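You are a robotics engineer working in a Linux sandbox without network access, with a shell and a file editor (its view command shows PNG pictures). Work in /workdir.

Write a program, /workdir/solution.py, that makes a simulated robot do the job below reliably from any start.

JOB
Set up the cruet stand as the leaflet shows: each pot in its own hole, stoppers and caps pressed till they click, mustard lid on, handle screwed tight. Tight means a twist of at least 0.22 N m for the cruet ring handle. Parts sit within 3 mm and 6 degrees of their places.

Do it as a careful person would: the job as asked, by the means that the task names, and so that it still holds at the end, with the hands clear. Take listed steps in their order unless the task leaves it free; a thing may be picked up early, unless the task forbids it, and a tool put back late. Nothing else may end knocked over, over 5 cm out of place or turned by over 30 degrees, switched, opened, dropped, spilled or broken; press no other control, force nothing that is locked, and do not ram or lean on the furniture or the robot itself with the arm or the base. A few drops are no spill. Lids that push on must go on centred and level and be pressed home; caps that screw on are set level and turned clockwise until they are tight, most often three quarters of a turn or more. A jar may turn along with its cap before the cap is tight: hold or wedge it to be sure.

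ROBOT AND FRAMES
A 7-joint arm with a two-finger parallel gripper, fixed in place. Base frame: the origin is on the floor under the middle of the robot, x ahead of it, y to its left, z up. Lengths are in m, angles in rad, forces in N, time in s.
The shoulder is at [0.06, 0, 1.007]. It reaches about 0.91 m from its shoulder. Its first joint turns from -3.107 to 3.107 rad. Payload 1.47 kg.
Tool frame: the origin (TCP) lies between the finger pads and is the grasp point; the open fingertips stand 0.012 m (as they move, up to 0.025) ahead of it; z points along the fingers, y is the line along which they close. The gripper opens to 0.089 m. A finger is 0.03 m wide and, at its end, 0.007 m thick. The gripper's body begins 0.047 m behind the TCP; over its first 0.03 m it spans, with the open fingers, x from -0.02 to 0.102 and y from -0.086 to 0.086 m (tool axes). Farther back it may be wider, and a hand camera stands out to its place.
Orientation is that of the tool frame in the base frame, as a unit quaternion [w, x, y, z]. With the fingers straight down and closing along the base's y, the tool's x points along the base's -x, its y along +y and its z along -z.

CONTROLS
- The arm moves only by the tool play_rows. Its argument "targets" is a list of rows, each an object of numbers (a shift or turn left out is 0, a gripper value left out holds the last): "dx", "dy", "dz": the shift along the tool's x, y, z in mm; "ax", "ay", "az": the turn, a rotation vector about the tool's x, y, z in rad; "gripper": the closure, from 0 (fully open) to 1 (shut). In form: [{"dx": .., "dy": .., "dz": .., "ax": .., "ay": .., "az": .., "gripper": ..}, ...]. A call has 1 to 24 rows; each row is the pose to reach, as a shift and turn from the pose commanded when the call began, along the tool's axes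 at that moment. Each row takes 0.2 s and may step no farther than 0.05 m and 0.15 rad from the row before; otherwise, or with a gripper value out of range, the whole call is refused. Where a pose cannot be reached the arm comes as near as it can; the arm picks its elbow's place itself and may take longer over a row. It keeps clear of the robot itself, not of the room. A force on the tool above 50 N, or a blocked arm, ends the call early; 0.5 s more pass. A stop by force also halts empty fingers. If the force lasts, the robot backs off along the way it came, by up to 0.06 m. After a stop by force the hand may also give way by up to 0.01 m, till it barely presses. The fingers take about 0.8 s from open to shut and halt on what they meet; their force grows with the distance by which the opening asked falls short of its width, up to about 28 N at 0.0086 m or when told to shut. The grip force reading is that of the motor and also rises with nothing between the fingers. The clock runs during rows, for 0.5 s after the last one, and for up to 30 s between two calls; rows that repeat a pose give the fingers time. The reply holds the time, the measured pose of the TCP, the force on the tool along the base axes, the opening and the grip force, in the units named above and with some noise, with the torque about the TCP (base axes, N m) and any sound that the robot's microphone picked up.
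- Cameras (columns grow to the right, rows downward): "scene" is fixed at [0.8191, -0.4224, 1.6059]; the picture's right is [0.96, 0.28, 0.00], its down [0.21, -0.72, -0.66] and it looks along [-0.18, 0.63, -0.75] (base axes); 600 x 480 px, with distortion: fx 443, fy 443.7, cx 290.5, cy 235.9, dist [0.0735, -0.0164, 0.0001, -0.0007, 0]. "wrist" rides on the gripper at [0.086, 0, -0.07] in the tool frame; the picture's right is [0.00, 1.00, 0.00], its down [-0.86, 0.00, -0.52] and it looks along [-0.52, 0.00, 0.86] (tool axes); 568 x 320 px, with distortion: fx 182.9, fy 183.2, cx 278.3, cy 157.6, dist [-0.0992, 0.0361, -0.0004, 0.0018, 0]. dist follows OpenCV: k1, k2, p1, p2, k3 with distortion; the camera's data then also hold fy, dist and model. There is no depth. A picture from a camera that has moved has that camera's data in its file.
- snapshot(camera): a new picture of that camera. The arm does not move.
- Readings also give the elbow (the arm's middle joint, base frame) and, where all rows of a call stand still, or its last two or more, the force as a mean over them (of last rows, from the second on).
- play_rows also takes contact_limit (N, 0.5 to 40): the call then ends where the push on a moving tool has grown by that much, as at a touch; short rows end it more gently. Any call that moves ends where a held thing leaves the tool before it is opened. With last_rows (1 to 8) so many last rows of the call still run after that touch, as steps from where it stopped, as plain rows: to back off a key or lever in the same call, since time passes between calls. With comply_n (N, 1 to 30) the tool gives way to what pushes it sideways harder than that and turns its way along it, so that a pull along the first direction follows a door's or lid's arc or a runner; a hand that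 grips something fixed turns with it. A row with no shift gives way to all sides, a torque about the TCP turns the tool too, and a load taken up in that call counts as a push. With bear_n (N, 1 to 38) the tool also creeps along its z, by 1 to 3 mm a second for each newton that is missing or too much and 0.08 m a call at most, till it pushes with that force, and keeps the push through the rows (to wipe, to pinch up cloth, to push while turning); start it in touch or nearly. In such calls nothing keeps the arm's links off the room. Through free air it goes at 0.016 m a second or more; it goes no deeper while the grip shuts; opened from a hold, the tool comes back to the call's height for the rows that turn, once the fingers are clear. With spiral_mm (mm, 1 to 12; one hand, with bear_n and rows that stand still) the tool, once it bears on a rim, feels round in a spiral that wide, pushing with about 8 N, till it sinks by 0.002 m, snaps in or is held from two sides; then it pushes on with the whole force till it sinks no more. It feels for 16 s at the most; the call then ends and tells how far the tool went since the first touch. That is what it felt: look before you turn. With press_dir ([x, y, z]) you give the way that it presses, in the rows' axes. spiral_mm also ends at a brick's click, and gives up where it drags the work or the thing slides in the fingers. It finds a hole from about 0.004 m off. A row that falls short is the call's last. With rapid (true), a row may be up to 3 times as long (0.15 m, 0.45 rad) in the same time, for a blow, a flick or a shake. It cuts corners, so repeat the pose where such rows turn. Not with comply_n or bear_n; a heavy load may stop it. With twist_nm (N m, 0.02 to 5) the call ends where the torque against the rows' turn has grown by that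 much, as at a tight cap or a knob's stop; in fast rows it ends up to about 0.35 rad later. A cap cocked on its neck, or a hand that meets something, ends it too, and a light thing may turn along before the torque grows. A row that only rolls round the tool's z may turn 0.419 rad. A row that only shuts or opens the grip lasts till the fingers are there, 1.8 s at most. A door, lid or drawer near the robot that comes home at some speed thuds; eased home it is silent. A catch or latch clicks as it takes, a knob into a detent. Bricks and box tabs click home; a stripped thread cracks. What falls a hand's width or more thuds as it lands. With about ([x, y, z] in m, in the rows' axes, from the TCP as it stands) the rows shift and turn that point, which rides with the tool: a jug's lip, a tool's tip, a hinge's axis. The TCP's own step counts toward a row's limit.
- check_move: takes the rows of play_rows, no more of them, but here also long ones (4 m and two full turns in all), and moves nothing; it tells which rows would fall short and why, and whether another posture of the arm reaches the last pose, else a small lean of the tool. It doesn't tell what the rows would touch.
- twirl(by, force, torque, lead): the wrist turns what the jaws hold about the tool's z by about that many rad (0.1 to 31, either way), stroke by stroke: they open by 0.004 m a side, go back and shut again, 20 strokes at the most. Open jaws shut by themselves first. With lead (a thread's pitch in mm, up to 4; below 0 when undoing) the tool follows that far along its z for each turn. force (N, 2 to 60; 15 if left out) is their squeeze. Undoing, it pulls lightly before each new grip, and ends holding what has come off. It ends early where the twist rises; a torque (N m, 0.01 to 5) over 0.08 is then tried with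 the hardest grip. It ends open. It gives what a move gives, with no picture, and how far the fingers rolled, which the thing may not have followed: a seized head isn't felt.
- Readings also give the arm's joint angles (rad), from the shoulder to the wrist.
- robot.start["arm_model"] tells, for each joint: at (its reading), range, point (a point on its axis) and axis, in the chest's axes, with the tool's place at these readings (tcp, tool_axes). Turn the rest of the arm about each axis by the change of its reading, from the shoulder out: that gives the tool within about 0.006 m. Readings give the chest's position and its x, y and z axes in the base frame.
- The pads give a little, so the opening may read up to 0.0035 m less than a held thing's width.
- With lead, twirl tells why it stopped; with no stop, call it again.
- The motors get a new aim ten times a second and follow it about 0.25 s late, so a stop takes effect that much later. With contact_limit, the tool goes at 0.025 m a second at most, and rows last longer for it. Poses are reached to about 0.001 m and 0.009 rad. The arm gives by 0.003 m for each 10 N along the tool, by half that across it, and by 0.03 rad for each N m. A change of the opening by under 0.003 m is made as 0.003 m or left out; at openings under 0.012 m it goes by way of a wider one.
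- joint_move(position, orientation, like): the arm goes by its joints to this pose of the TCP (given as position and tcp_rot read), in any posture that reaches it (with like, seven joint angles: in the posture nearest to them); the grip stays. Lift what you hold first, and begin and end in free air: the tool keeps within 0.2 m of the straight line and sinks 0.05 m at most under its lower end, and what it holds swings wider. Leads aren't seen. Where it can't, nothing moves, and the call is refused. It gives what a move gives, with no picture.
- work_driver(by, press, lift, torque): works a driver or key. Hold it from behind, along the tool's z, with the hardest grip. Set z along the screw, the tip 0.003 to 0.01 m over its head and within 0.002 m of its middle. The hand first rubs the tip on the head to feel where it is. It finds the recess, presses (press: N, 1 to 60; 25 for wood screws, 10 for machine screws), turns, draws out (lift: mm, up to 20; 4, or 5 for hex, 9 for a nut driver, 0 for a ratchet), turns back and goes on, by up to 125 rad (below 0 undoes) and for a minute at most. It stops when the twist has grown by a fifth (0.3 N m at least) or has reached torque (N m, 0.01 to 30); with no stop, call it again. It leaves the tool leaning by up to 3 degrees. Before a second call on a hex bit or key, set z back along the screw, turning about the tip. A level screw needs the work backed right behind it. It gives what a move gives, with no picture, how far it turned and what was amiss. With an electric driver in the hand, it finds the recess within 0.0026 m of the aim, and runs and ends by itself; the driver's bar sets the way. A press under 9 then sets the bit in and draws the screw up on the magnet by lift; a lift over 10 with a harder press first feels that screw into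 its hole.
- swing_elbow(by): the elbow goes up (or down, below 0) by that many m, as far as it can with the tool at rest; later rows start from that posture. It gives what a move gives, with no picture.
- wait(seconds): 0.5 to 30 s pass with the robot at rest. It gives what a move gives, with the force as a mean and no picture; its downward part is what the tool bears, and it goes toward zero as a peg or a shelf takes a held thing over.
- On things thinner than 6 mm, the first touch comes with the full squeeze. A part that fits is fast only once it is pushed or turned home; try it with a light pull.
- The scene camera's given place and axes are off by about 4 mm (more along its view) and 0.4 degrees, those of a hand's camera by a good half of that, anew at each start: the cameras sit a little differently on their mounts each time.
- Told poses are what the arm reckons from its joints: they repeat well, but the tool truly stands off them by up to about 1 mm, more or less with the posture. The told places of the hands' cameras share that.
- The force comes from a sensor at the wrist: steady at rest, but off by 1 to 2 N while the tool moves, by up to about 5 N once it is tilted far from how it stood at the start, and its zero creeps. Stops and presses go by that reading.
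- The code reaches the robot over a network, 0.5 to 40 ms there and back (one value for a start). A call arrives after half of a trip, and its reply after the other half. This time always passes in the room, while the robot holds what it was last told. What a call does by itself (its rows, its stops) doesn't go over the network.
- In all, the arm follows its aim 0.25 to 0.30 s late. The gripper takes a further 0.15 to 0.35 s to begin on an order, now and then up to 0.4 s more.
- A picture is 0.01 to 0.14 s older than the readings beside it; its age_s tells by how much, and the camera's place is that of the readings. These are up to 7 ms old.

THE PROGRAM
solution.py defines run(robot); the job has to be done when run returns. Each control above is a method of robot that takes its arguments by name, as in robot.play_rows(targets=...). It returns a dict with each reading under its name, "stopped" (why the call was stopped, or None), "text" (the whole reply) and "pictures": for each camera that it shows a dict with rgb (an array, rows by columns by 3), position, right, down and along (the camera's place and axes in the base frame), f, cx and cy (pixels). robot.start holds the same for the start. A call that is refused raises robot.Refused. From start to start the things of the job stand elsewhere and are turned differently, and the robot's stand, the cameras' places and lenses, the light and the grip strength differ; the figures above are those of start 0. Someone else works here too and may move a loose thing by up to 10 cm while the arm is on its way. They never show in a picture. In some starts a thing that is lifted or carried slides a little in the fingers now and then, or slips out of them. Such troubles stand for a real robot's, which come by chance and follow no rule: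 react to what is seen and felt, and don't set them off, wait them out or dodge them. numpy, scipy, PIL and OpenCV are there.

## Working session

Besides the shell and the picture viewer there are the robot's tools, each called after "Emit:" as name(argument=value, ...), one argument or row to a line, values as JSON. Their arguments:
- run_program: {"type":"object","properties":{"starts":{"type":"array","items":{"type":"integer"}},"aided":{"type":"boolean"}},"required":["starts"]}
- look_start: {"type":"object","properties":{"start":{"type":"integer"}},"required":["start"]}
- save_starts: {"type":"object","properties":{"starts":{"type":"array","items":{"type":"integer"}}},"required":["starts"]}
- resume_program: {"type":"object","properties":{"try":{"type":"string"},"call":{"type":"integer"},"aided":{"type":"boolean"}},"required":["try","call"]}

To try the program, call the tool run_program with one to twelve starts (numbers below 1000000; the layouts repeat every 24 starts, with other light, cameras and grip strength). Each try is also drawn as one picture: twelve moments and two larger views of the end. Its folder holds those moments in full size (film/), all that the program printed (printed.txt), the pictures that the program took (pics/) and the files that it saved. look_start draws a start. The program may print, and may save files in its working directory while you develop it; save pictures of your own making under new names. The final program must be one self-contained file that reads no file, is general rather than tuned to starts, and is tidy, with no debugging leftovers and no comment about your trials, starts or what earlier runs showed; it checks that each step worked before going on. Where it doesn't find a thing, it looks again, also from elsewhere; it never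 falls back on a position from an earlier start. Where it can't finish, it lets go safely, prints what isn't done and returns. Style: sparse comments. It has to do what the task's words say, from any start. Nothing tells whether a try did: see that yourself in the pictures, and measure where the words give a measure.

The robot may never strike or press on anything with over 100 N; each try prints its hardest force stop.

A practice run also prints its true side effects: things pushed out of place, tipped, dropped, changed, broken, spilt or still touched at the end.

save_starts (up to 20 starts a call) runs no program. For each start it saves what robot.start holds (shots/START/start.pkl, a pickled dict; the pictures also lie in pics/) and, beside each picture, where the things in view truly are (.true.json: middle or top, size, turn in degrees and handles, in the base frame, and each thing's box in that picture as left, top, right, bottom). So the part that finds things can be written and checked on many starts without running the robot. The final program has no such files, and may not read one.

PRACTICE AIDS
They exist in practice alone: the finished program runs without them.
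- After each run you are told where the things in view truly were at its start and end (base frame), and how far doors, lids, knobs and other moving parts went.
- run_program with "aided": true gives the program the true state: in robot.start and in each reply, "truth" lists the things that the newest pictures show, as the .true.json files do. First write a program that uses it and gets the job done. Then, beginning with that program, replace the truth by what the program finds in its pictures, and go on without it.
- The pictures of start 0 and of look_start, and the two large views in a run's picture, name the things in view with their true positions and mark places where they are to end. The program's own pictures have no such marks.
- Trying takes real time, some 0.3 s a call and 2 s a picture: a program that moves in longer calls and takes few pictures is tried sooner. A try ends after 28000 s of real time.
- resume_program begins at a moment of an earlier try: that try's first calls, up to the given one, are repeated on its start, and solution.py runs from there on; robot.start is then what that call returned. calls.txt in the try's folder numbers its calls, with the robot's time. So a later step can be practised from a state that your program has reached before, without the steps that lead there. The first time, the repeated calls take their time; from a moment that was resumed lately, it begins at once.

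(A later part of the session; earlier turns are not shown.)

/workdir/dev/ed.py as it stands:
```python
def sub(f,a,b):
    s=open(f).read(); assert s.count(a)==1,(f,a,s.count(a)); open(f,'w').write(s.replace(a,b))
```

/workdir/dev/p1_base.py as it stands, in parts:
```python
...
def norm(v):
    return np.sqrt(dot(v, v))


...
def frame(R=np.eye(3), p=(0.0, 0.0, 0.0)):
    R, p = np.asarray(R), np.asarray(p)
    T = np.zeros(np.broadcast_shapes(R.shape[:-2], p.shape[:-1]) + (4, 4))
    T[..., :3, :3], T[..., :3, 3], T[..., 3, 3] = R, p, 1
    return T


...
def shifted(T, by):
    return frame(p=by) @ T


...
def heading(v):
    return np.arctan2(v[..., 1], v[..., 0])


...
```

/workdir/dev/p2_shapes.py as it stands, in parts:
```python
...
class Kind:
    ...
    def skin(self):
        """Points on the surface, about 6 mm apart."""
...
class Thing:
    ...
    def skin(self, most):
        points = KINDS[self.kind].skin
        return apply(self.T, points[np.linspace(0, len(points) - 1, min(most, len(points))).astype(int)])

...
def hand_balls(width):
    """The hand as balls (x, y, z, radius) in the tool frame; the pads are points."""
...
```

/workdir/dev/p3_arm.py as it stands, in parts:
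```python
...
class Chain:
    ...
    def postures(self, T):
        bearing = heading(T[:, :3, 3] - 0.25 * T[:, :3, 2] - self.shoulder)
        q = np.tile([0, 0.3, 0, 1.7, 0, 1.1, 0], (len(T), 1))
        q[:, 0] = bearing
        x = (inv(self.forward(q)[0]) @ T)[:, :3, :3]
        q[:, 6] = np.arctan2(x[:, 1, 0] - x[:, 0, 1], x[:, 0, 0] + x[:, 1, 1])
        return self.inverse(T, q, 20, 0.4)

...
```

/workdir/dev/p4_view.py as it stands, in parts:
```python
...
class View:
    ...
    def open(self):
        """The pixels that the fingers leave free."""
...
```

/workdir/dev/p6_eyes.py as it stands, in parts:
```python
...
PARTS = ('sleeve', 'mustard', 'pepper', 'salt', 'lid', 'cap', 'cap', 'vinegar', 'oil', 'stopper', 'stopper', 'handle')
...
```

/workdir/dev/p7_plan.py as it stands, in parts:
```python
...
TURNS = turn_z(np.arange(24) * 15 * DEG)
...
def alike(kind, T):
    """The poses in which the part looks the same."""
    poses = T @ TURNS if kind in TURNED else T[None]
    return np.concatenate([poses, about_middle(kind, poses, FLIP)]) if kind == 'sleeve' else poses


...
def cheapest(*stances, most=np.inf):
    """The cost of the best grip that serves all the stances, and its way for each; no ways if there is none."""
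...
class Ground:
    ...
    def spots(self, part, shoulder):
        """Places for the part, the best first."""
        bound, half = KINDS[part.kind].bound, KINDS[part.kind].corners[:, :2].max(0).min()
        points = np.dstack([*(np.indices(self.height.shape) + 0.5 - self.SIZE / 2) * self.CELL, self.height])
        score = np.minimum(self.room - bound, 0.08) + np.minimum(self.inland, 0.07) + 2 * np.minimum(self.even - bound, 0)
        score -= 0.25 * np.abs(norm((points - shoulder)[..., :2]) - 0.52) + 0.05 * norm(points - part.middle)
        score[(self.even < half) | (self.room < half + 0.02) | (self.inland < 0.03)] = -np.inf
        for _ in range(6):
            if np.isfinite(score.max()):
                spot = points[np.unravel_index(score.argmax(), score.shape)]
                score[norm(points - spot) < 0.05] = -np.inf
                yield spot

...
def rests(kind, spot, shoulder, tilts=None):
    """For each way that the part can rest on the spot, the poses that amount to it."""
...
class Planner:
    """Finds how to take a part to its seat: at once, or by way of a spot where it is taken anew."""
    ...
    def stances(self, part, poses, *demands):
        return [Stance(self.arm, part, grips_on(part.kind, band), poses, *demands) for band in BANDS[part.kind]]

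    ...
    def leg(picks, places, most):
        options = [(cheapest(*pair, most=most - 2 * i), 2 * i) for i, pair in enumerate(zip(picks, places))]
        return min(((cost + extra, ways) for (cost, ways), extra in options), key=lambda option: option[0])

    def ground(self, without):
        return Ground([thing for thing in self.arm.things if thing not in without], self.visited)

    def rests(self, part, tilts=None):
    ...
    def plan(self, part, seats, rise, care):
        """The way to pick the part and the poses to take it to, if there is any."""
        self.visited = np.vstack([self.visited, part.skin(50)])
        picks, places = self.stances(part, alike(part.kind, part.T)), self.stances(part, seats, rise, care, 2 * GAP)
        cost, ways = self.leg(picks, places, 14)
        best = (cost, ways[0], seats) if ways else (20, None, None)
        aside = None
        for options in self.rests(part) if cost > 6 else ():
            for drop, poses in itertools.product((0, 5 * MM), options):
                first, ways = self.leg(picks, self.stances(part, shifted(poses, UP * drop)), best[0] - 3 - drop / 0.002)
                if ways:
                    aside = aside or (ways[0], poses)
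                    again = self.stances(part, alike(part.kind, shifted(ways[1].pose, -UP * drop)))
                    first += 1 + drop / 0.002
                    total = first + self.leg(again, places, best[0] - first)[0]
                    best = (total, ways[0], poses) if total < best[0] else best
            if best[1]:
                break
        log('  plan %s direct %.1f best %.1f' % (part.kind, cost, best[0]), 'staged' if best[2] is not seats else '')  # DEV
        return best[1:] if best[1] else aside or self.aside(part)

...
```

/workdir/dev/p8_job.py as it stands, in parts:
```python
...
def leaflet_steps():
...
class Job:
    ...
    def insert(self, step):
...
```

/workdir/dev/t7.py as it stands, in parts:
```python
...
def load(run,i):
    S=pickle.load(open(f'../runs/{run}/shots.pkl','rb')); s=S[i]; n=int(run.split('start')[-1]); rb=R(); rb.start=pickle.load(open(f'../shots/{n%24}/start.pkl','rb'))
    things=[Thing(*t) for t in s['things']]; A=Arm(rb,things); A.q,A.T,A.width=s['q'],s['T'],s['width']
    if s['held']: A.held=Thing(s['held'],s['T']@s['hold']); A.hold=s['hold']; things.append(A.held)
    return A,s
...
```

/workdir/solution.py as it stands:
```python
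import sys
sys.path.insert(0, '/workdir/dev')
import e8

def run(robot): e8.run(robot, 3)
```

```bash
cd /workdir/dev; export OPENBLAS_NUM_THREADS=1; cat > /tmp/a.py <<'E'
import sys; sys.path.insert(0,'/workdir/dev')
from t7 import *
import time
A,s=load('031_start378',130); P=Planner(A)
part=[t for t in A.things if t.kind=='vinegar'][0]
S=pickle.load(open('../runs/031_start378/shots.pkl','rb'))
P.visited=np.vstack([Thing(k,T).skin(50) for k,T,p in S[14]['things'] if k in PARTS]+[part.skin(50)])
g=P.ground([part])
for sp in g.spots(part,A.chain.shoulder): print(sp, norm((sp-A.chain.shoulder)[:2]))
for o in P.rests(part): print([ (len(p),p[0,:3,3].round(2)) for p in o])
st=[x for x in leaflet_steps() if x.kind=='vinegar'][0]
gal=[t for t in A.things if t.kind=='gallery'][0]
seats=gal.T@frame(p=np.multiply(st.seat,MM))@TURNS
t=time.time();w,poses=P.plan(part,seats,.074,1); print(poses[0],time.time()-t)
im=np.dstack([np.clip(g.inland/0.1,0,1),np.clip(g.room/0.1,0,1),np.clip(g.even/0.1,0,1)])[140:250,120:250]
cv2.imwrite('/tmp/m.png',cv2.resize((im*255).astype(np.uint8),None,fx=6,fy=6,interpolation=0))
E
python3 /tmp/a.py
```

```text
[0.445 0.685 0.74 ] 0.7857798673928978
[0.455 0.285 0.74 ] 0.4870831551183022
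[0.125 0.555 0.748] 0.5587933428379405
[0.365 0.395 0.74 ] 0.49904909578116663
[0.495 0.675 0.74 ] 0.8030255288594504
[0.585 0.105 0.748] 0.5353970489272423
[(24, array([0.44, 0.68, 0.74])), (24, array([0.47, 0.73, 0.76])), (24, array([0.42, 0.73, 0.76])), (24, array([0.5 , 0.69, 0.76])), (24, array([0.39, 0.68, 0.76])), (24, array([0.47, 0.64, 0.76])), (24, array([0.42, 0.64, 0.76]))]
[(24, array([0.46, 0.29, 0.74])), (1, array([0.5 , 0.32, 0.76])), (24, array([0.45, 0.34, 0.76])), (6, array([0.51, 0.26, 0.76])), (5, array([0.4 , 0.31, 0.76])), (24, array([0.46, 0.23, 0.76])), (24, array([0.41, 0.25, 0.76]))]
[(24, array([0.12, 0.56, 0.75])), (3, array([0.13, 0.61, 0.77]))]
[(24, array([0.36, 0.4 , 0.74])), (9, array([0.4 , 0.44, 0.76])), (11, array([0.42, 0.39, 0.76]))]
[(24, array([0.5 , 0.68, 0.74])), (24, array([0.47, 0.73, 0.76])), (24, array([0.55, 0.67, 0.76])), (24, array([0.44, 0.68, 0.76])), (24, array([0.52, 0.62, 0.76])), (21, array([0.46, 0.63, 0.76]))]
[(24, array([0.58, 0.1 , 0.75])), (22, array([0.64, 0.12, 0.77])), (24, array([0.62, 0.06, 0.77])), (24, array([0.55, 0.15, 0.77]))]
  plan vinegar direct inf best 7.5 staged
[[ 0.86  -0.     0.51   0.416]
 [ 0.51   0.    -0.86   0.734]
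 [ 0.     1.     0.     0.763]
 [ 0.     0.     0.     1.   ]] 0.9607656002044678
```

```bash
cd /workdir/dev; export OPENBLAS_NUM_THREADS=1; cat > /tmp/a.py <<'E'
import sys; sys.path.insert(0,'/workdir/dev')
from t7 import *
import time
for run,i,kind in (('031_start378',141,'vinegar'),('031_start383',-1,'oil')):
    A,s=load(run,i); P=Planner(A)
    part=[t for t in A.things if t.kind==kind][0]
    print(part.middle,part.axis,norm((part.middle-A.chain.shoulder)[:2]),heading(part.middle-A.chain.shoulder)/DEG,heading(part.axis)/DEG)
    S=P.stances(part,alike(kind,part.T))[0]
    print(S.unchecked.sum(), cheapest(S)[0])
    T=S.poses[None]@inv(S.grips.holds)[:,None]
    st=norm(T[...,:3,3]-0.272*T[...,:3,2]-A.chain.shoulder); print(st.min())
    hand=hand_balls(S.grips.width+.009)
    low=(T[...,2,3][...,None]+T[...,2,:3]@hand[:,:3].T-hand[:,3]).min(-1)
    ok=low>TABLE+GAP; print('min stretch with table clearance',st[ok].min(), A.chain.points-A.chain.shoulder)
    idx=np.argwhere(ok&(st<st[ok].min()+.02)); Ts=T[idx[:,0],idx[:,1]][:200]
    q,r=A.chain.postures(Ts); print(r.sum(),len(r),q[0], A.chain.low,A.chain.high)
E
python3 /tmp/a.py
```

```text
[0.541 0.748 0.765] [ 0.503 -0.865  0.002] 0.8891792039736461 57.28308159218814 -59.83274357512309
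27 inf
0.6284378074381519
min stretch with table clearance 0.7106263440556314 [[ 0.     0.     0.   ]
 [ 0.     0.     0.   ]
 [-0.021 -0.046  0.289]
 [ 0.001  0.001  0.298]
 [ 0.149  0.318  0.325]
 [ 0.149  0.318  0.325]
 [ 0.181  0.387  0.228]]
0 39 [ 1.001  1.69  -0.035  0.62  -0.058  0.879 -1.107] [-2.934 -1.905 -2.934  0.62  -2.934 -1.538 -2.934] [2.934 1.939 2.934 2.75  2.934 2.987 2.934]
[0.651 0.847 0.759] [ 0.93  -0.366  0.012] 1.0324190051209607 55.10639452483643 -21.48724612994076
0 inf
0.7622065253430884
min stretch with table clearance 0.8963535277666854 [[0.    0.    0.   ]
 [0.    0.    0.   ]
 [0.001 0.011 0.293]
 [0.005 0.063 0.291]
 [0.034 0.412 0.268]
 [0.034 0.412 0.268]
 [0.04  0.488 0.171]]
0 54 [ 1.001  1.939 -0.102  0.62  -0.053  2.614 -1.773] [-2.934 -1.905 -2.934  0.62  -2.934 -1.538 -2.934] [2.934 1.939 2.934 2.75  2.934 2.987 2.934]
```

```bash
cd /workdir/dev; export OPENBLAS_NUM_THREADS=1; python3 - <<'E'
from ed import sub
sub('p7_plan.py',"""        score -= 0.25 * np.abs(norm((points - shoulder)[..., :2]) - 0.52) + 0.05 * norm(points - part.middle)
""","""        reach = norm((points - shoulder)[..., :2])
        score -= 0.25 * np.abs(reach - 0.52) + np.maximum(reach - 0.68, 0) + 0.05 * norm(points - part.middle)
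""")
sub('p7_plan.py',"""        for options in self.rests(part) if cost > 6 else ():
            for drop, poses in itertools.product((0, 5 * MM), options):
                first, ways = self.leg(picks, self.stances(part, shifted(poses, UP * drop)), best[0] - 3 - drop / 0.002)
                if ways:
                    aside = aside or (ways[0], poses)
                    again = self.stances(part, alike(part.kind, shifted(ways[1].pose, -UP * drop)))
                    first += 1 + drop / 0.002
                    total = first + self.leg(again, places, best[0] - first)[0]
                    best = (total, ways[0], poses) if total < best[0] else best
            if best[1]:
                break
""","""        for rank, options in enumerate(self.rests(part) if cost > 6 else ()):
            for drop, poses in itertools.product((0, 5 * MM), options):
                detour = 1 + rank + drop / 0.002
                first, ways = self.leg(picks, self.stances(part, shifted(poses, UP * drop)), best[0] - 2 - detour)
                if ways:
                    aside = aside or (ways[0], poses)
                    again = self.stances(part, alike(part.kind, shifted(ways[1].pose, -UP * drop)))
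                    total = first + detour + self.leg(again, places, best[0] - first - detour)[0]
                    best = (total, ways[0], poses) if total < best[0] else best
            if best[0] < 10 + 3 * rank:
                break
""")
E
cat > /tmp/a.py <<'E'
import sys; sys.path.insert(0,'/workdir/dev')
from t7 import *
import time
for i in (130,131):
  A,s=load('031_start378',i); P=Planner(A)
  part=[t for t in A.things if t.kind=='vinegar'][0]
  S=pickle.load(open('../runs/031_start378/shots.pkl','rb'))
  P.visited=np.vstack([Thing(k,T).skin(50) for k,T,p in S[14]['things'] if k in PARTS]+[part.skin(50)])
  st=[x for x in leaflet_steps() if x.kind=='vinegar'][0]
  gal=[t for t in A.things if t.kind=='gallery'][0]
  seats=gal.T@frame(p=np.multiply(st.seat,MM))@TURNS
  t=time.time();w,poses=P.plan(part,seats,.074,1); print(poses[0][:3,2:].T,time.time()-t)
E
python3 /tmp/a.py; grep -B25 -A22 "DROP handle" ../runs/031_start376/log.txt | cut -c1-200
```

```text
  plan vinegar direct inf best 5.1 staged
[[ 0.101 -0.995  0.   ]
 [ 0.449  0.342  0.763]] 1.0987539291381836
  plan vinegar direct inf best 5.1 staged
[[ 0.101 -0.995  0.   ]
 [ 0.449  0.342  0.763]] 0.9502487182617188
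========= the handle on the gallery
    . 697 1002.8 joint_move {} [0.4153, 0.3606, 0.9569] [0.1, 0.4, -0.9] 0.0439
    . 698 1004.5 joint_move {'offlike': np.float64(0.25)} [0.4763, 0.0936, 0.8543] [-0.7, 0.5, -1.5] 0.0439
    . 699 picture #150
    . 700 1008.7 joint_move {'offlike': np.float64(0.26)} [0.4777, 0.0807, 0.8541] [-1.0, 0.4, -1.6] 0.0439
    . 701 picture #151
  examine handle 0.81 lead 0.63 [0.76 0.84] ERR [0.2 0.4 0.5] tilt 91/90
  off seat [  24.646 -256.133 -128.006] tilt 91 False False
  plan handle direct 9.1 best 9.1 
  grasp lean 80 tilt 11 hold [-55.058   0.     33.273] opening 32 away [-0.1 -0.   1. ] j7 -1.2
    . 702 1011.8 play_rows {'n': 1, 'to': [0.644]} [0.4777, 0.0808, 0.8541] [-0.9, 0.3, -1.4] 0.0319
    . 703 1015.6 joint_move {'offlike': np.float64(0.16)} [0.4713, 0.0835, 0.8377] [-0.9, 0.6, -1.2] 0.0319
    . 704 picture #152
  confirm 0.76 0.79 shift 1.4
  confirmed ERR [0.5 0.1 0.3] tilt 90/90
    . 705 1016.6 play_rows {'n': 1, 'to': [4.5, 1.8, 24.0, 0.052, 0.008, -0.016]} [0.4749, 0.0845, 0.8131] [0.0, 0.6, -1.2] 0.0319
    . 706 1018.6 play_rows {'contact_limit': 5, 'n': 7, 'to': [5.9, 1.2, 33.1, 0.003, -0.002, 0.003]} [0.4757, 0.0846, 0.7797] [-0.7, 0.2, -1.2] 0.0319
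    . 707 1019.4 play_rows {'contact_limit': 5, 'n': 1, 'to': [0.4, 0.6, 2.2, 0.003, -0.002, 0.003]} [0.4761, 0.085, 0.777] [-0.4, 0.1, -1.5] 0.0319
    . 708 1020.2 play_rows {'contact_limit': 5, 'n': 1, 'to': [-0.3, 0.1, -0.4, -0.001, 0.008, -0.008]} [0.4762, 0.0848, 0.7781] [-0.2, 0.0, -1.4] 0.0319
    . 709 1021.0 play_rows {'contact_limit': 5, 'n': 1, 'to': [0.1, 0.0, 0.6, -0.004, -0.004, 0.003]} [0.4761, 0.085, 0.7769] [-0.5, 0.2, -1.4] 0.0319
    . 710 1022.3 play_rows {'n': 1, 'to': [1.0]} [0.4759, 0.0848, 0.777] [-1.4, -0.3, -1.1] 0.012
  hold [-55.242   0.     32.8  ] lean 80.0
    . 711 1024.1 play_rows {'n': 5, 'to': [-8.9, -0.0, -49.2, 0.0, -0.0, 0.0]} [0.4762, 0.0855, 0.827] [-0.7, 0.1, -2.9] 0.012
  in hand firm 0.75 [-0.6  0.1 -0. ] -0.8 slid 0.74 [-0.3  0.1 -0.9] -0.2 prior ERR [1.3 0.1 0.1] tilt 90/90
    . 712 picture #153
DROP handle [0.476 0.087 0.804]
    . 713 1025.5 play_rows {'n': 1, 'to': [0.73]} [0.476, 0.0846, 0.8269] [-0.5, 0.1, -1.6] 0.0245 heard: thud
    . 714 1026.5 wait {'seconds': 0.5} [0.4759, 0.0845, 0.8268] [-0.7, 0.2, -1.7] 0.0245
    . 715 1028.1 play_rows {'n': 1, 'to': [1.0]} [0.476, 0.0845, 0.8268] [-0.7, 0.3, -1.7] 0.0
TROUBLE the handle slipped out 
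    . 716 1029.3 play_rows {'n': 1, 'to': [0.865]} [0.476, 0.0845, 0.8268] [-0.6, 0.1, -1.5] 0.012
    . 717 1031.8 play_rows {'contact_limit': 15, 'n': 2, 'to': [-8.9, 0.1, -49.2, 0.0, -0.0, 0.0]} [0.476, 0.0846, 0.877] [-1.0, 0.2, -1.5] 0.012
SEEK handle
    . 718 1033.6 play_rows {'n': 1, 'to': [0.0]} [0.4761, 0.0846, 0.877] [-0.9, 0.2, -1.6] 0.0888
    . 719 1034.9 joint_move {'offlike': np.float64(0.11)} [0.4765, 0.1302, 0.9543] [-1.2, 0.2, -1.2] 0.0888
    . 720 picture #154
    . 721 1038.8 joint_move {} [0.4915, 0.047, 0.9537] [-1.0, 0.2, -1.6] 0.0888
    . 722 picture #155
    . 723 1041.5 joint_move {} [0.4304, 0.0686, 0.9717] [-0.3, 0.0, -1.7] 0.0888
    . 724 picture #156
  find handle []
    . 725 1044.9 joint_move {} [0.3534, 0.3653, 1.0648] [-0.9, 0.3, -1.6] 0.0888
    . 726 1048.2 joint_move {} [0.0505, 0.5294, 1.1195] [-0.9, 0.4, -1.7] 0.0888
    . 727 picture #157
    . 728 1050.5 joint_move {} [0.316, 0.4643, 1.1201] [-0.8, 0.1, -1.3] 0.0888
    . 729 picture #158
    . 730 1052.1 joint_move {} [0.5138, 0.2727, 1.12] [-1.0, 0.4, -1.8] 0.0888
    . 731 picture #159
```

View /workdir/runs/031_start376/film.png

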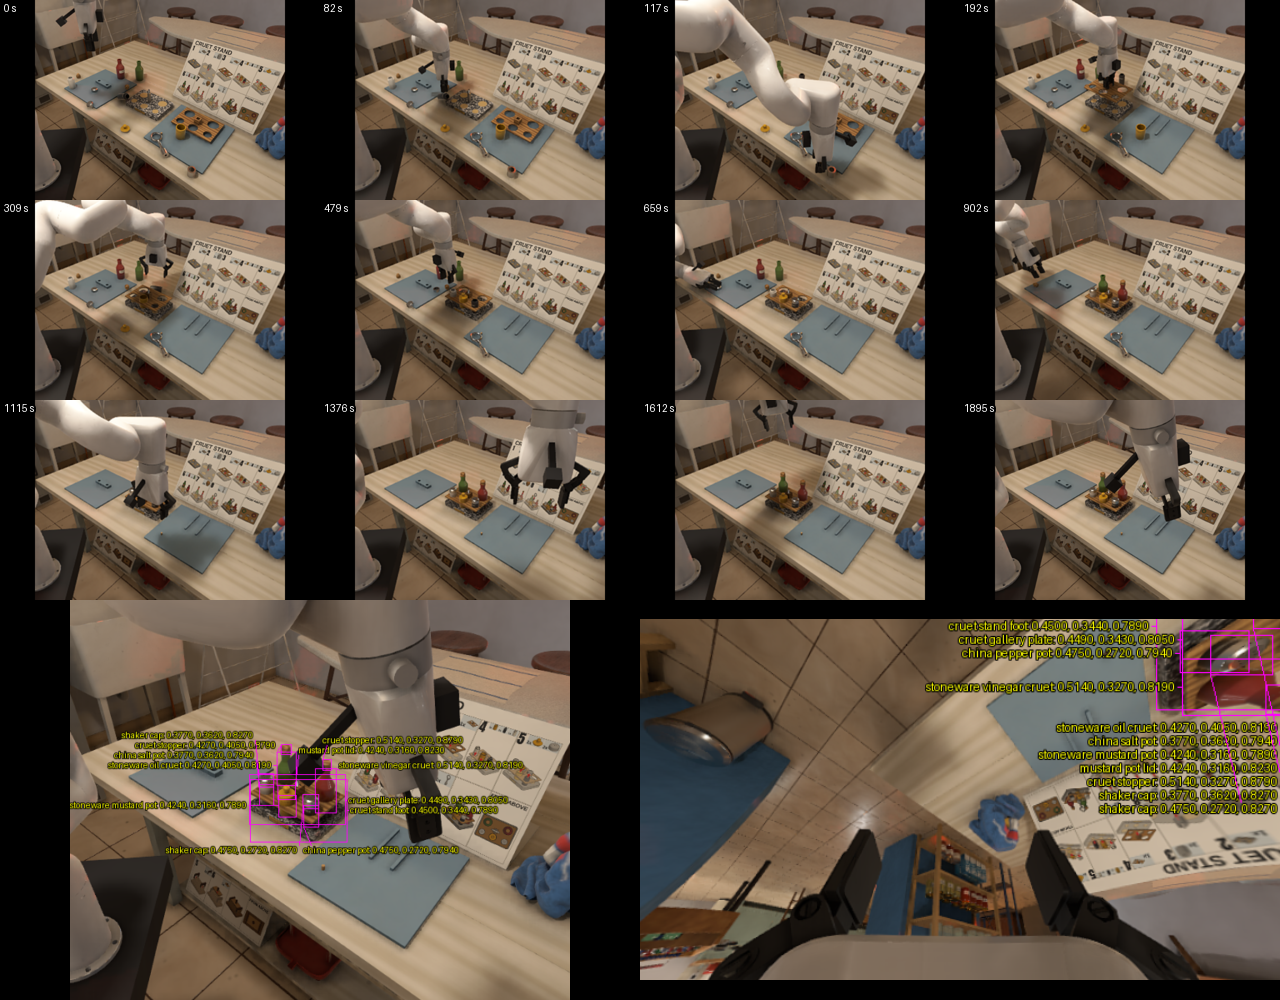

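```bash
cd /workdir/dev; tail -2 /tmp/train11.txt; cat build.py; cat p2_shapes.py p4_view.py
```

```text
4000 loss 0.3968 edge 0.3085 663s
5000 loss 0.3944 edge 0.3087 834s
# build.py NET [OUT] : one self-contained file
import sys,re,io,glob,base64,pickle,numpy as np
src=[]
for f in sorted(glob.glob('/workdir/dev/p[1-8]_*.py')):
    lines=[l for l in open(f).read().split('\n') if not l.rstrip().endswith('# DEV')]
    src.append('\n'.join(lines).strip('\n'))
text='\n\n\n'.join(src)
old=text[text.index("    def __init__(self, weights=None):"):text.index("    def __call__(self, rgb):")]
text=text.replace(old,'''    def __init__(self):
        stored = np.load(io.BytesIO(base64.b85decode(WEIGHTS.replace('\\n', ''))))
        self.weights = [(stored[f'w{i}'] * stored[f's{i}'], stored[f'b{i}']) for i in range(len(stored) // 3)]

''')
A={}
for i,(w,b) in enumerate(pickle.load(open(sys.argv[1],'rb'))):
    s=(np.abs(w).reshape(-1,w.shape[-1]).max(0)/127+1e-12).astype('f'); A[f'w{i}']=np.round(w/s).astype(np.int8); A[f's{i}']=s; A[f'b{i}']=b.astype('f')
buf=io.BytesIO(); np.savez_compressed(buf,**A); b=base64.b85encode(buf.getvalue()).decode()
text+="\n\n\n# ---------------------------------------------------------------- the segmenter's weights\n\nWEIGHTS = '''\n"+'\n'.join(b[i:i+120] for i in range(0,len(b),120))+"\n'''\n"
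out=sys.argv[2] if len(sys.argv)>2 else '/workdir/solution.py'
open(out,'w').write(text); print(out,len(text),'bytes',text.count('\n'),'lines')
assert 'DEV' not in text.split("WEIGHTS = '''")[0] and not re.search(r'\blog\w*\(',text.split("WEIGHTS = '''")[0])
from p1_base import *  # DEV


SHAKER = Turned([(14.5, 0), (16.5, 2), (16.5, 56), (13.3, 56.1), (13.3, 62.5), (12, 64)])
CRUET = Turned([(21, 0), (23.5, 3), (23.5, 68), (21, 74), (12.5, 85), (10.7, 90), (10.7, 107), (12.5, 109),
                (12.5, 114)])
STEM = Turned([(12.5, 0), (12.5, 23), (5.8, 31), (5.8, 75), (3, 78)])
STUD = Turned([(6, 77), (4, 79), (4, 93), (1, 98)])
TURNED = {
    'sleeve': Turned([(14, 0), (14, 28)]),
    'mustard': Turned([(17.5, 0), (20, 3), (20, 54)]),
    'salt': SHAKER, 'pepper': SHAKER, 'oil': CRUET, 'vinegar': CRUET,
    'lid': Turned([(14, 0), (16, 2), (16, 6), (20, 6.1), (20, 9), (5.5, 12), (5, 16), (7.8, 20), (7.8, 24), (4, 28)]),
    'cap': Turned([(17, 0), (17, 13), (12.5, 17), (5, 18)]),
    'stopper': Turned([(5.7, 0), (7, 3), (7, 11), (11.8, 11.1), (11.8, 23.5), (10, 26.5), (6, 28)]),
}
RING_HEIGHT, RING_RADIUS, RING_WIRE = 98.5 * MM, 22 * MM, 4 * MM
# Where each pot goes, in mm on the foot (y toward the cruets), and the radii of its pad and hole.
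SEATS = {'mustard': (0, -38.7, 18, 21), 'pepper': (66, -36, 14.7, 17.5), 'salt': (-66, -36, 14.7, 17.5),
         'vinegar': (58, 30, 21.5, 24.5), 'oil': (-58, 30, 21.5, 24.5)}
BOARD_HALF = (135, 140, 4)


def handle_shape(p):
    wire = np.hypot(np.hypot(p[..., 0], p[..., 2] - RING_HEIGHT) - RING_RADIUS, p[..., 1]) - RING_WIRE
    return np.minimum(STEM(p), wire)


def gallery_shape(p):
    plate = box(p, (0, -1, 3), (93.7, 64.2, 3))
    for x, y, _, hole in SEATS.values():
        plate = np.maximum(plate, hole * MM - off_axis(p, x, y))
    return np.minimum(plate, box(p, (0, 0, 15), (13, 13, 15)))


def foot_shape(p):
    return np.minimum(np.minimum(box(p, (0, 0, 11), (99.3, 69.3, 11), 13.5), box(p, (0, 0, 39), (6, 6, 38))), STUD(p))


def rack_shape(p):
    return np.minimum(box(p, (0, 0, 4), BOARD_HALF), box(p, (0, 15, 11), (50, 14, 11)))


def rails_shape(p):
    rails = box(np.concatenate([np.abs(p[..., :1]), p[..., 1:]], -1), (28, 60, 8), (3.5, 60, 8))
    return np.minimum(np.minimum(box(p, (0, 0, 4), BOARD_HALF), rails), box(p, (-85, -85, 10), (4, 4, 10), 4))


def leaflet_shape(p):
    return box((p - [0, 0, 0.1325]) @ rot([54.2 * DEG, 0, 0]), (0, 0, 0), (210, 162, 2))


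@dataclass
class Kind:
    shape: object
    height: float
    radius: float
    marks: tuple = ()  # mouths, pads and fixtures as discs: x, y, z, radius (mm), and the way they face

    @property
    def bound(self):
        return np.hypot(self.height / 2, self.radius)

    @cached_property
    def corners(self):
        return np.transpose(grid(*zip(self.skin.min(0), self.skin.max(0))))

    @cached_property
    def skin(self):
        """Points on the surface, about 6 mm apart."""
        across, along = np.arange(-self.radius, self.radius + 0.006, 0.006), np.arange(0, self.height + 0.006, 0.006)
        p = np.stack(np.meshgrid(across, across, along), -1).reshape(-1, 3)
        p = p[np.abs(self.shape(p)) < 0.0035]
        for _ in range(2):
            p = p - self.shape(p)[:, None] * unit(slope(self.shape, p))
        return p


ENDS = {'sleeve': [(0, 0, 28, 9, 1), (0, 0, 0, 9, -1)], 'mustard': [(0, 0, 54, 16.5, 1)], 'lid': [(0, 0, 22, 7.8, 1)],
        'cap': [(0, 0, 17.3, 9, 1), (0, 0, 0, 14, -1)], 'stopper': [(0, 0, 27, 9, 1), (0, 0, 0, 5.7, -1)],
        'salt': [(0, 0, 64, 10.3, 1)], 'pepper': [(0, 0, 64, 10.3, 1)],
        'oil': [(0, 0, 114, 7.3, 1)], 'vinegar': [(0, 0, 114, 7.3, 1)]}
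KINDS = {name: Kind(s, s.outline[-1, 1], s.outline[:, 0].max(), ENDS.get(name, ())) for name, s in TURNED.items()}
KINDS.update(
    handle=Kind(handle_shape, 0.125, 0.0265), gallery=Kind(gallery_shape, 0.03, 0.115),
    foot=Kind(foot_shape, 0.098, 0.122, [(x, y, 22, pad, 1) for x, y, pad, _ in SEATS.values()]),
    rack=Kind(rack_shape, 0.022, 0.192, [(x, 15, 22, 14, 1) for x in (-36, -12, 12, 36)]),
    rails=Kind(rails_shape, 0.02, 0.195, [(-85, -85, 17, 5, 1)] + [(x, y, 15, 4, 1) for x in (-28, 28) for y in range(4, 120, 8)]),
    leaflet=Kind(leaflet_shape, 0.265, 0.232))
BOARDS = ('rack', 'rails')
CLASSES = ('board', 'leaflet', 'foot', 'gallery', 'sleeve', 'mustard', 'lid', 'salt', 'pepper', 'cap', 'oil', 'vinegar',
           'stopper', 'handle', 'mark')


@dataclass(eq=False)
class Thing:
    kind: str
    T: np.ndarray
    placed: bool = False
    lost: bool = False

    @property
    def label(self):
        return 'board' if self.kind in BOARDS else self.kind

    @property
    def axis(self):
        return self.T[:3, 2]

    @property
    def middle(self):
        return self.at(KINDS[self.kind].height / 2)

    def at(self, height):
        return self.T[:3, 3] + height * self.axis

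    def skin(self, most):
        points = KINDS[self.kind].skin
        return apply(self.T, points[np.linspace(0, len(points) - 1, min(most, len(points))).astype(int)])

    def distance(self, points):
        return KINDS[self.kind].shape((points - self.T[:3, 3]) @ self.T[:3, :3])


def clearance(balls, things, most=0.03, floor=TABLE):
    """The least gap between each set of balls (..., n, 4) and the floor or the things."""
    flat = balls.reshape(-1, 4)
    *centres, r = np.ascontiguousarray(flat.T)
    low, high = np.array(centres) - r, np.array(centres) + r
    gap, lowest, highest = np.minimum(low[2] - floor, most), low.min(1), high.max(1)
    for thing in things:
        corners = apply(thing.T, KINDS[thing.kind].corners)
        start, end = corners.min(0) - most, corners.max(0) + most
        if (lowest < end).all() and (highest > start).all():
            near = np.flatnonzero(((low < end[:, None]) & (high > start[:, None])).all(0))
            gap[near] = np.minimum(gap[near], thing.distance(flat[near, :3]) - r[near])
    return gap.reshape(balls.shape[:-1]).min(-1)


def as_balls(points, radius=0.0):
    return np.concatenate([points, np.full(points.shape[:-1] + (1,), radius)], -1)


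def floor_under(point, things):
    column = np.array([(*point[:2], z) for z in np.arange(TABLE, max(point[2], TABLE + MM), 0.5 * MM)])
    return column[clearance(as_balls(column[:, None]), things) < 0.1 * MM, 2].max()


def moved(T, balls):
    p = apply(T, balls[:, :3])
    return np.concatenate([p, np.broadcast_to(balls[:, 3:], p.shape[:-1] + (1,))], -1)


# ---------------------------------------------------------------- the hand

def tip_depth(width):
    return np.sqrt(0.055 ** 2 - (width / 2 - 0.009) ** 2) - 0.0299


def hand_balls(width):
    """The hand as balls (x, y, z, radius) in the tool frame; the pads are points."""
    w, t = width / 2 / MM, tip_depth(width) / MM
    pads = [(x, w + y, t - z, 0) for x in (-15, -7.5, 0, 7.5, 15) for y in (0, 7) for z in (0, 7, 14, 22, 30, 38)]
    links = [(x, w + 10, t - z, 4) for x in (-8, 0, 8) for z in (11, 19, 28, 37)]
    links += [(x, w + 11, t - 46, 9) for x in (-8, 8)] + [(x, (w + 31) / 2 + 2, (t - 122) / 2 + 8, 8) for x in (-8, 8)]
    links += [(0, w + 19, t - 54, 12), (0, w + 27, t - 63, 13), (0, w + 34, t - 76, 16)]
    links += [(x, y, -58, 14) for x in (-9, 9) for y in (0, 14, 28, 42)]
    links += [(x, y, -82, 22) for x in (-12, 12) for y in (0, 18, 36)]
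    links += [(x, y, -115, 30) for x in (-11, 11) for y in (0, 24)] + [(0, 55, -145, 20)]
    links += [(-43, 6, -92, 20), (-43, 6, -115, 20), (90, 4, -80, 24), (68, 0, -105, 14), (50, 0, -122, 14)]
    links += [(0, 0, z, 48) for z in (-175, -210, -245, -280)]
    return np.unique(np.vstack([pads + links, np.multiply(pads + links, (1, -1, 1, 1))]), axis=0) * MM
from p3_arm import *  # DEV


# ---------------------------------------------------------------- pictures

ROWS = 288  # below this row the wrist camera sees only the palm


def fold(x):
    h, w, c = x.shape
    return x.reshape(h // 2, 2, w // 2, 2, c).transpose(0, 2, 1, 3, 4).reshape(h // 2, w // 2, 4 * c)


def unfold(x):
    h, w, c = x.shape
    return x.reshape(h, w, 2, 2, c // 4).transpose(0, 2, 1, 3, 4).reshape(2 * h, 2 * w, c // 4)


class Segmenter:
    """A small U-Net that gives, for each pixel, the share that each class covers."""

    def __init__(self, weights=None):
        if weights is None and 'WEIGHTS' not in globals():  # DEV
            weights = dev_weights()  # DEV
        if weights is None:
            stored = np.load(io.BytesIO(base64.b85decode(WEIGHTS)))
            weights = [(stored[f'w{i}'] * stored[f's{i}'], stored[f'b{i}']) for i in range(len(stored) // 3)]
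        self.weights = weights

    def __call__(self, rgb):
        layers = iter(self.weights)

        def mix(x):
            w, b = next(layers)
            return x @ w + b

        def conv(x):
            (w, b), (rows, cols, _), padded = next(layers), x.shape, np.pad(x, ((1, 1), (1, 1), (0, 0)))
            return np.maximum(b + sum(padded[i:i + rows, j:j + cols] @ w[i, j] for i in range(3) for j in range(3)), 0)

        cols = rgb.shape[1]
        x = np.pad(rgb, ((0, 0), (0, -cols % 16), (0, 0)), 'edge').astype(np.float32)
        x = conv(conv(fold(np.sqrt(x) / 3 - 3.3)))
        skips = []
        for _ in range(3):
            skips.append(x)
            x = mix(fold(x))
            x = x + conv(conv(x))
        while skips:
            x = unfold(mix(x)) + skips.pop()
            x = x + conv(x)
        x = unfold(mix(conv(x)))[:, :cols]
        shares = np.exp(x[..., :-1] - x[..., :-1].max(-1, keepdims=True))
        shares = np.dstack([shares[..., 1:] / shares.sum(-1, keepdims=True), 0.5 + 0.5 * np.tanh(x[..., -1] / 2)])
        return dict(zip(CLASSES, np.ascontiguousarray(np.moveaxis(np.round(255 * shares).astype(np.uint8), -1, 0))))


def camera_pose(picture):
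    return frame(rot(rotvec(np.array([picture['right'], picture['down'], picture['along']]).T)), picture['position'])


class View:
    """A wrist picture, segmented, with the camera's place."""

    def __init__(self, picture, maps, tool, width, mount):
        self.told = camera_pose(picture)
        self.lens = np.array([[picture['f'], 0, picture['cx']], [0, picture['fy'], picture['cy']], [0, 0, 1]])
        self.dist, self.size = np.array(picture['dist'], float), (ROWS, picture['rgb'].shape[1])
        self.maps, self.tool, self.width, self.mount = maps, tool, width, mount
        self.outlines, self.carried = {}, []

    @property
    def T(self):
        return self.told @ self.mount

    def project(self, points):
        """Pixels of the points, and which of them lie in the picture."""
        p = apply(inv(self.T), points)
        z = np.maximum(p[..., 2], 0.4 * norm(p))
        x, y = p[..., 0] / z, p[..., 1] / z
        (k1, k2, p1, p2, k3), r2 = self.dist, x * x + y * y
        scale = 1 + r2 * (k1 + r2 * (k2 + r2 * k3)) + 2 * (p1 * y + p2 * x)
        uv = np.stack([x * scale + p2 * r2, y * scale + p1 * r2], -1) * self.lens.diagonal()[:2] + self.lens[:2, 2]
        return uv, (z == p[..., 2]) & (uv >= 0).all(-1) & (uv <= np.array(self.size[::-1]) - 1).all(-1)

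    def rays(self, uv):
        """Directions of the pixels in the camera's frame."""
        if not len(uv):
            return np.zeros((0, 3))
        xy = cv2.undistortPointsIter(uv[:, None].astype(float), self.lens, self.dist, None, None, (1, 20, 0))[:, 0]
        return unit(np.c_[xy, np.ones(len(xy))])

    @cached_property
    def open(self):
        """The pixels that the fingers leave free."""
        mask = np.ones(self.size, np.uint8)
        w, t = self.width / 2 / MM, tip_depth(self.width) / MM
        slabs = (((15.5, w, w + 7.5, t + 0.5), (15.5, w, w + 7.5, t - 39)),
                 ((11, w + 6, w + 14, t - 7), (11, w + 4, w + 16, t - 38)),
                 ((14, w + 2, w + 19, t - 38), (14, w + 2, w + 23, t - 55)),
                 ((13, w + 6, w + 25, t - 48), (13, 30, max(w + 38, 62), -58)),
                 ((14, w + 2, w + 16, t - 44), (14, 8, 32, -55)))
        for slab, side in itertools.product(slabs, (-1, 1)):
            corners = [(s * x, side * y, z) for x, y0, y1, z in slab for s in (-1, 1) for y in (y0, y1)]
            uv = self.project(apply(self.tool, np.array(corners) * MM))[0]
            cv2.fillConvexPoly(mask, cv2.convexHull(np.round(uv).astype(np.int32)), 0)
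        return cv2.erode(mask, np.ones((3, 3))).astype(bool)

    def share(self, name, uv, inside=True):
        """The class's share at the pixels, and which of them can be seen."""
        u, v = np.moveaxis(np.clip(np.round(uv).astype(int), 0, np.array(self.size[::-1]) - 1), -1, 0)
        return self.maps[name][v, u] / 255, inside & self.open[v, u]

    def outline(self, name):
        """Rays through the class's borders, to a fraction of a pixel, and how sharp the border is there."""
        if name not in self.outlines:
            m = self.maps[name].astype(np.float32) / 255 - 0.5
            points, sharpness = [], []
            for step in ((0, 1), (1, 0)):
                a, b = m[:m.shape[0] - step[0], :m.shape[1] - step[1]], m[step[0]:, step[1]:]
                v, u = np.nonzero((a * b < 0) & self.open[step[0]:, step[1]:])
                a, b = a[v, u], b[v, u]
                points.append(np.c_[u, v] + (a / (a - b))[:, None] * step[::-1])
                sharpness.append(np.abs(a - b))
            self.outlines[name] = self.rays(np.vstack(points)), np.concatenate(sharpness)
        return self.outlines[name]
```

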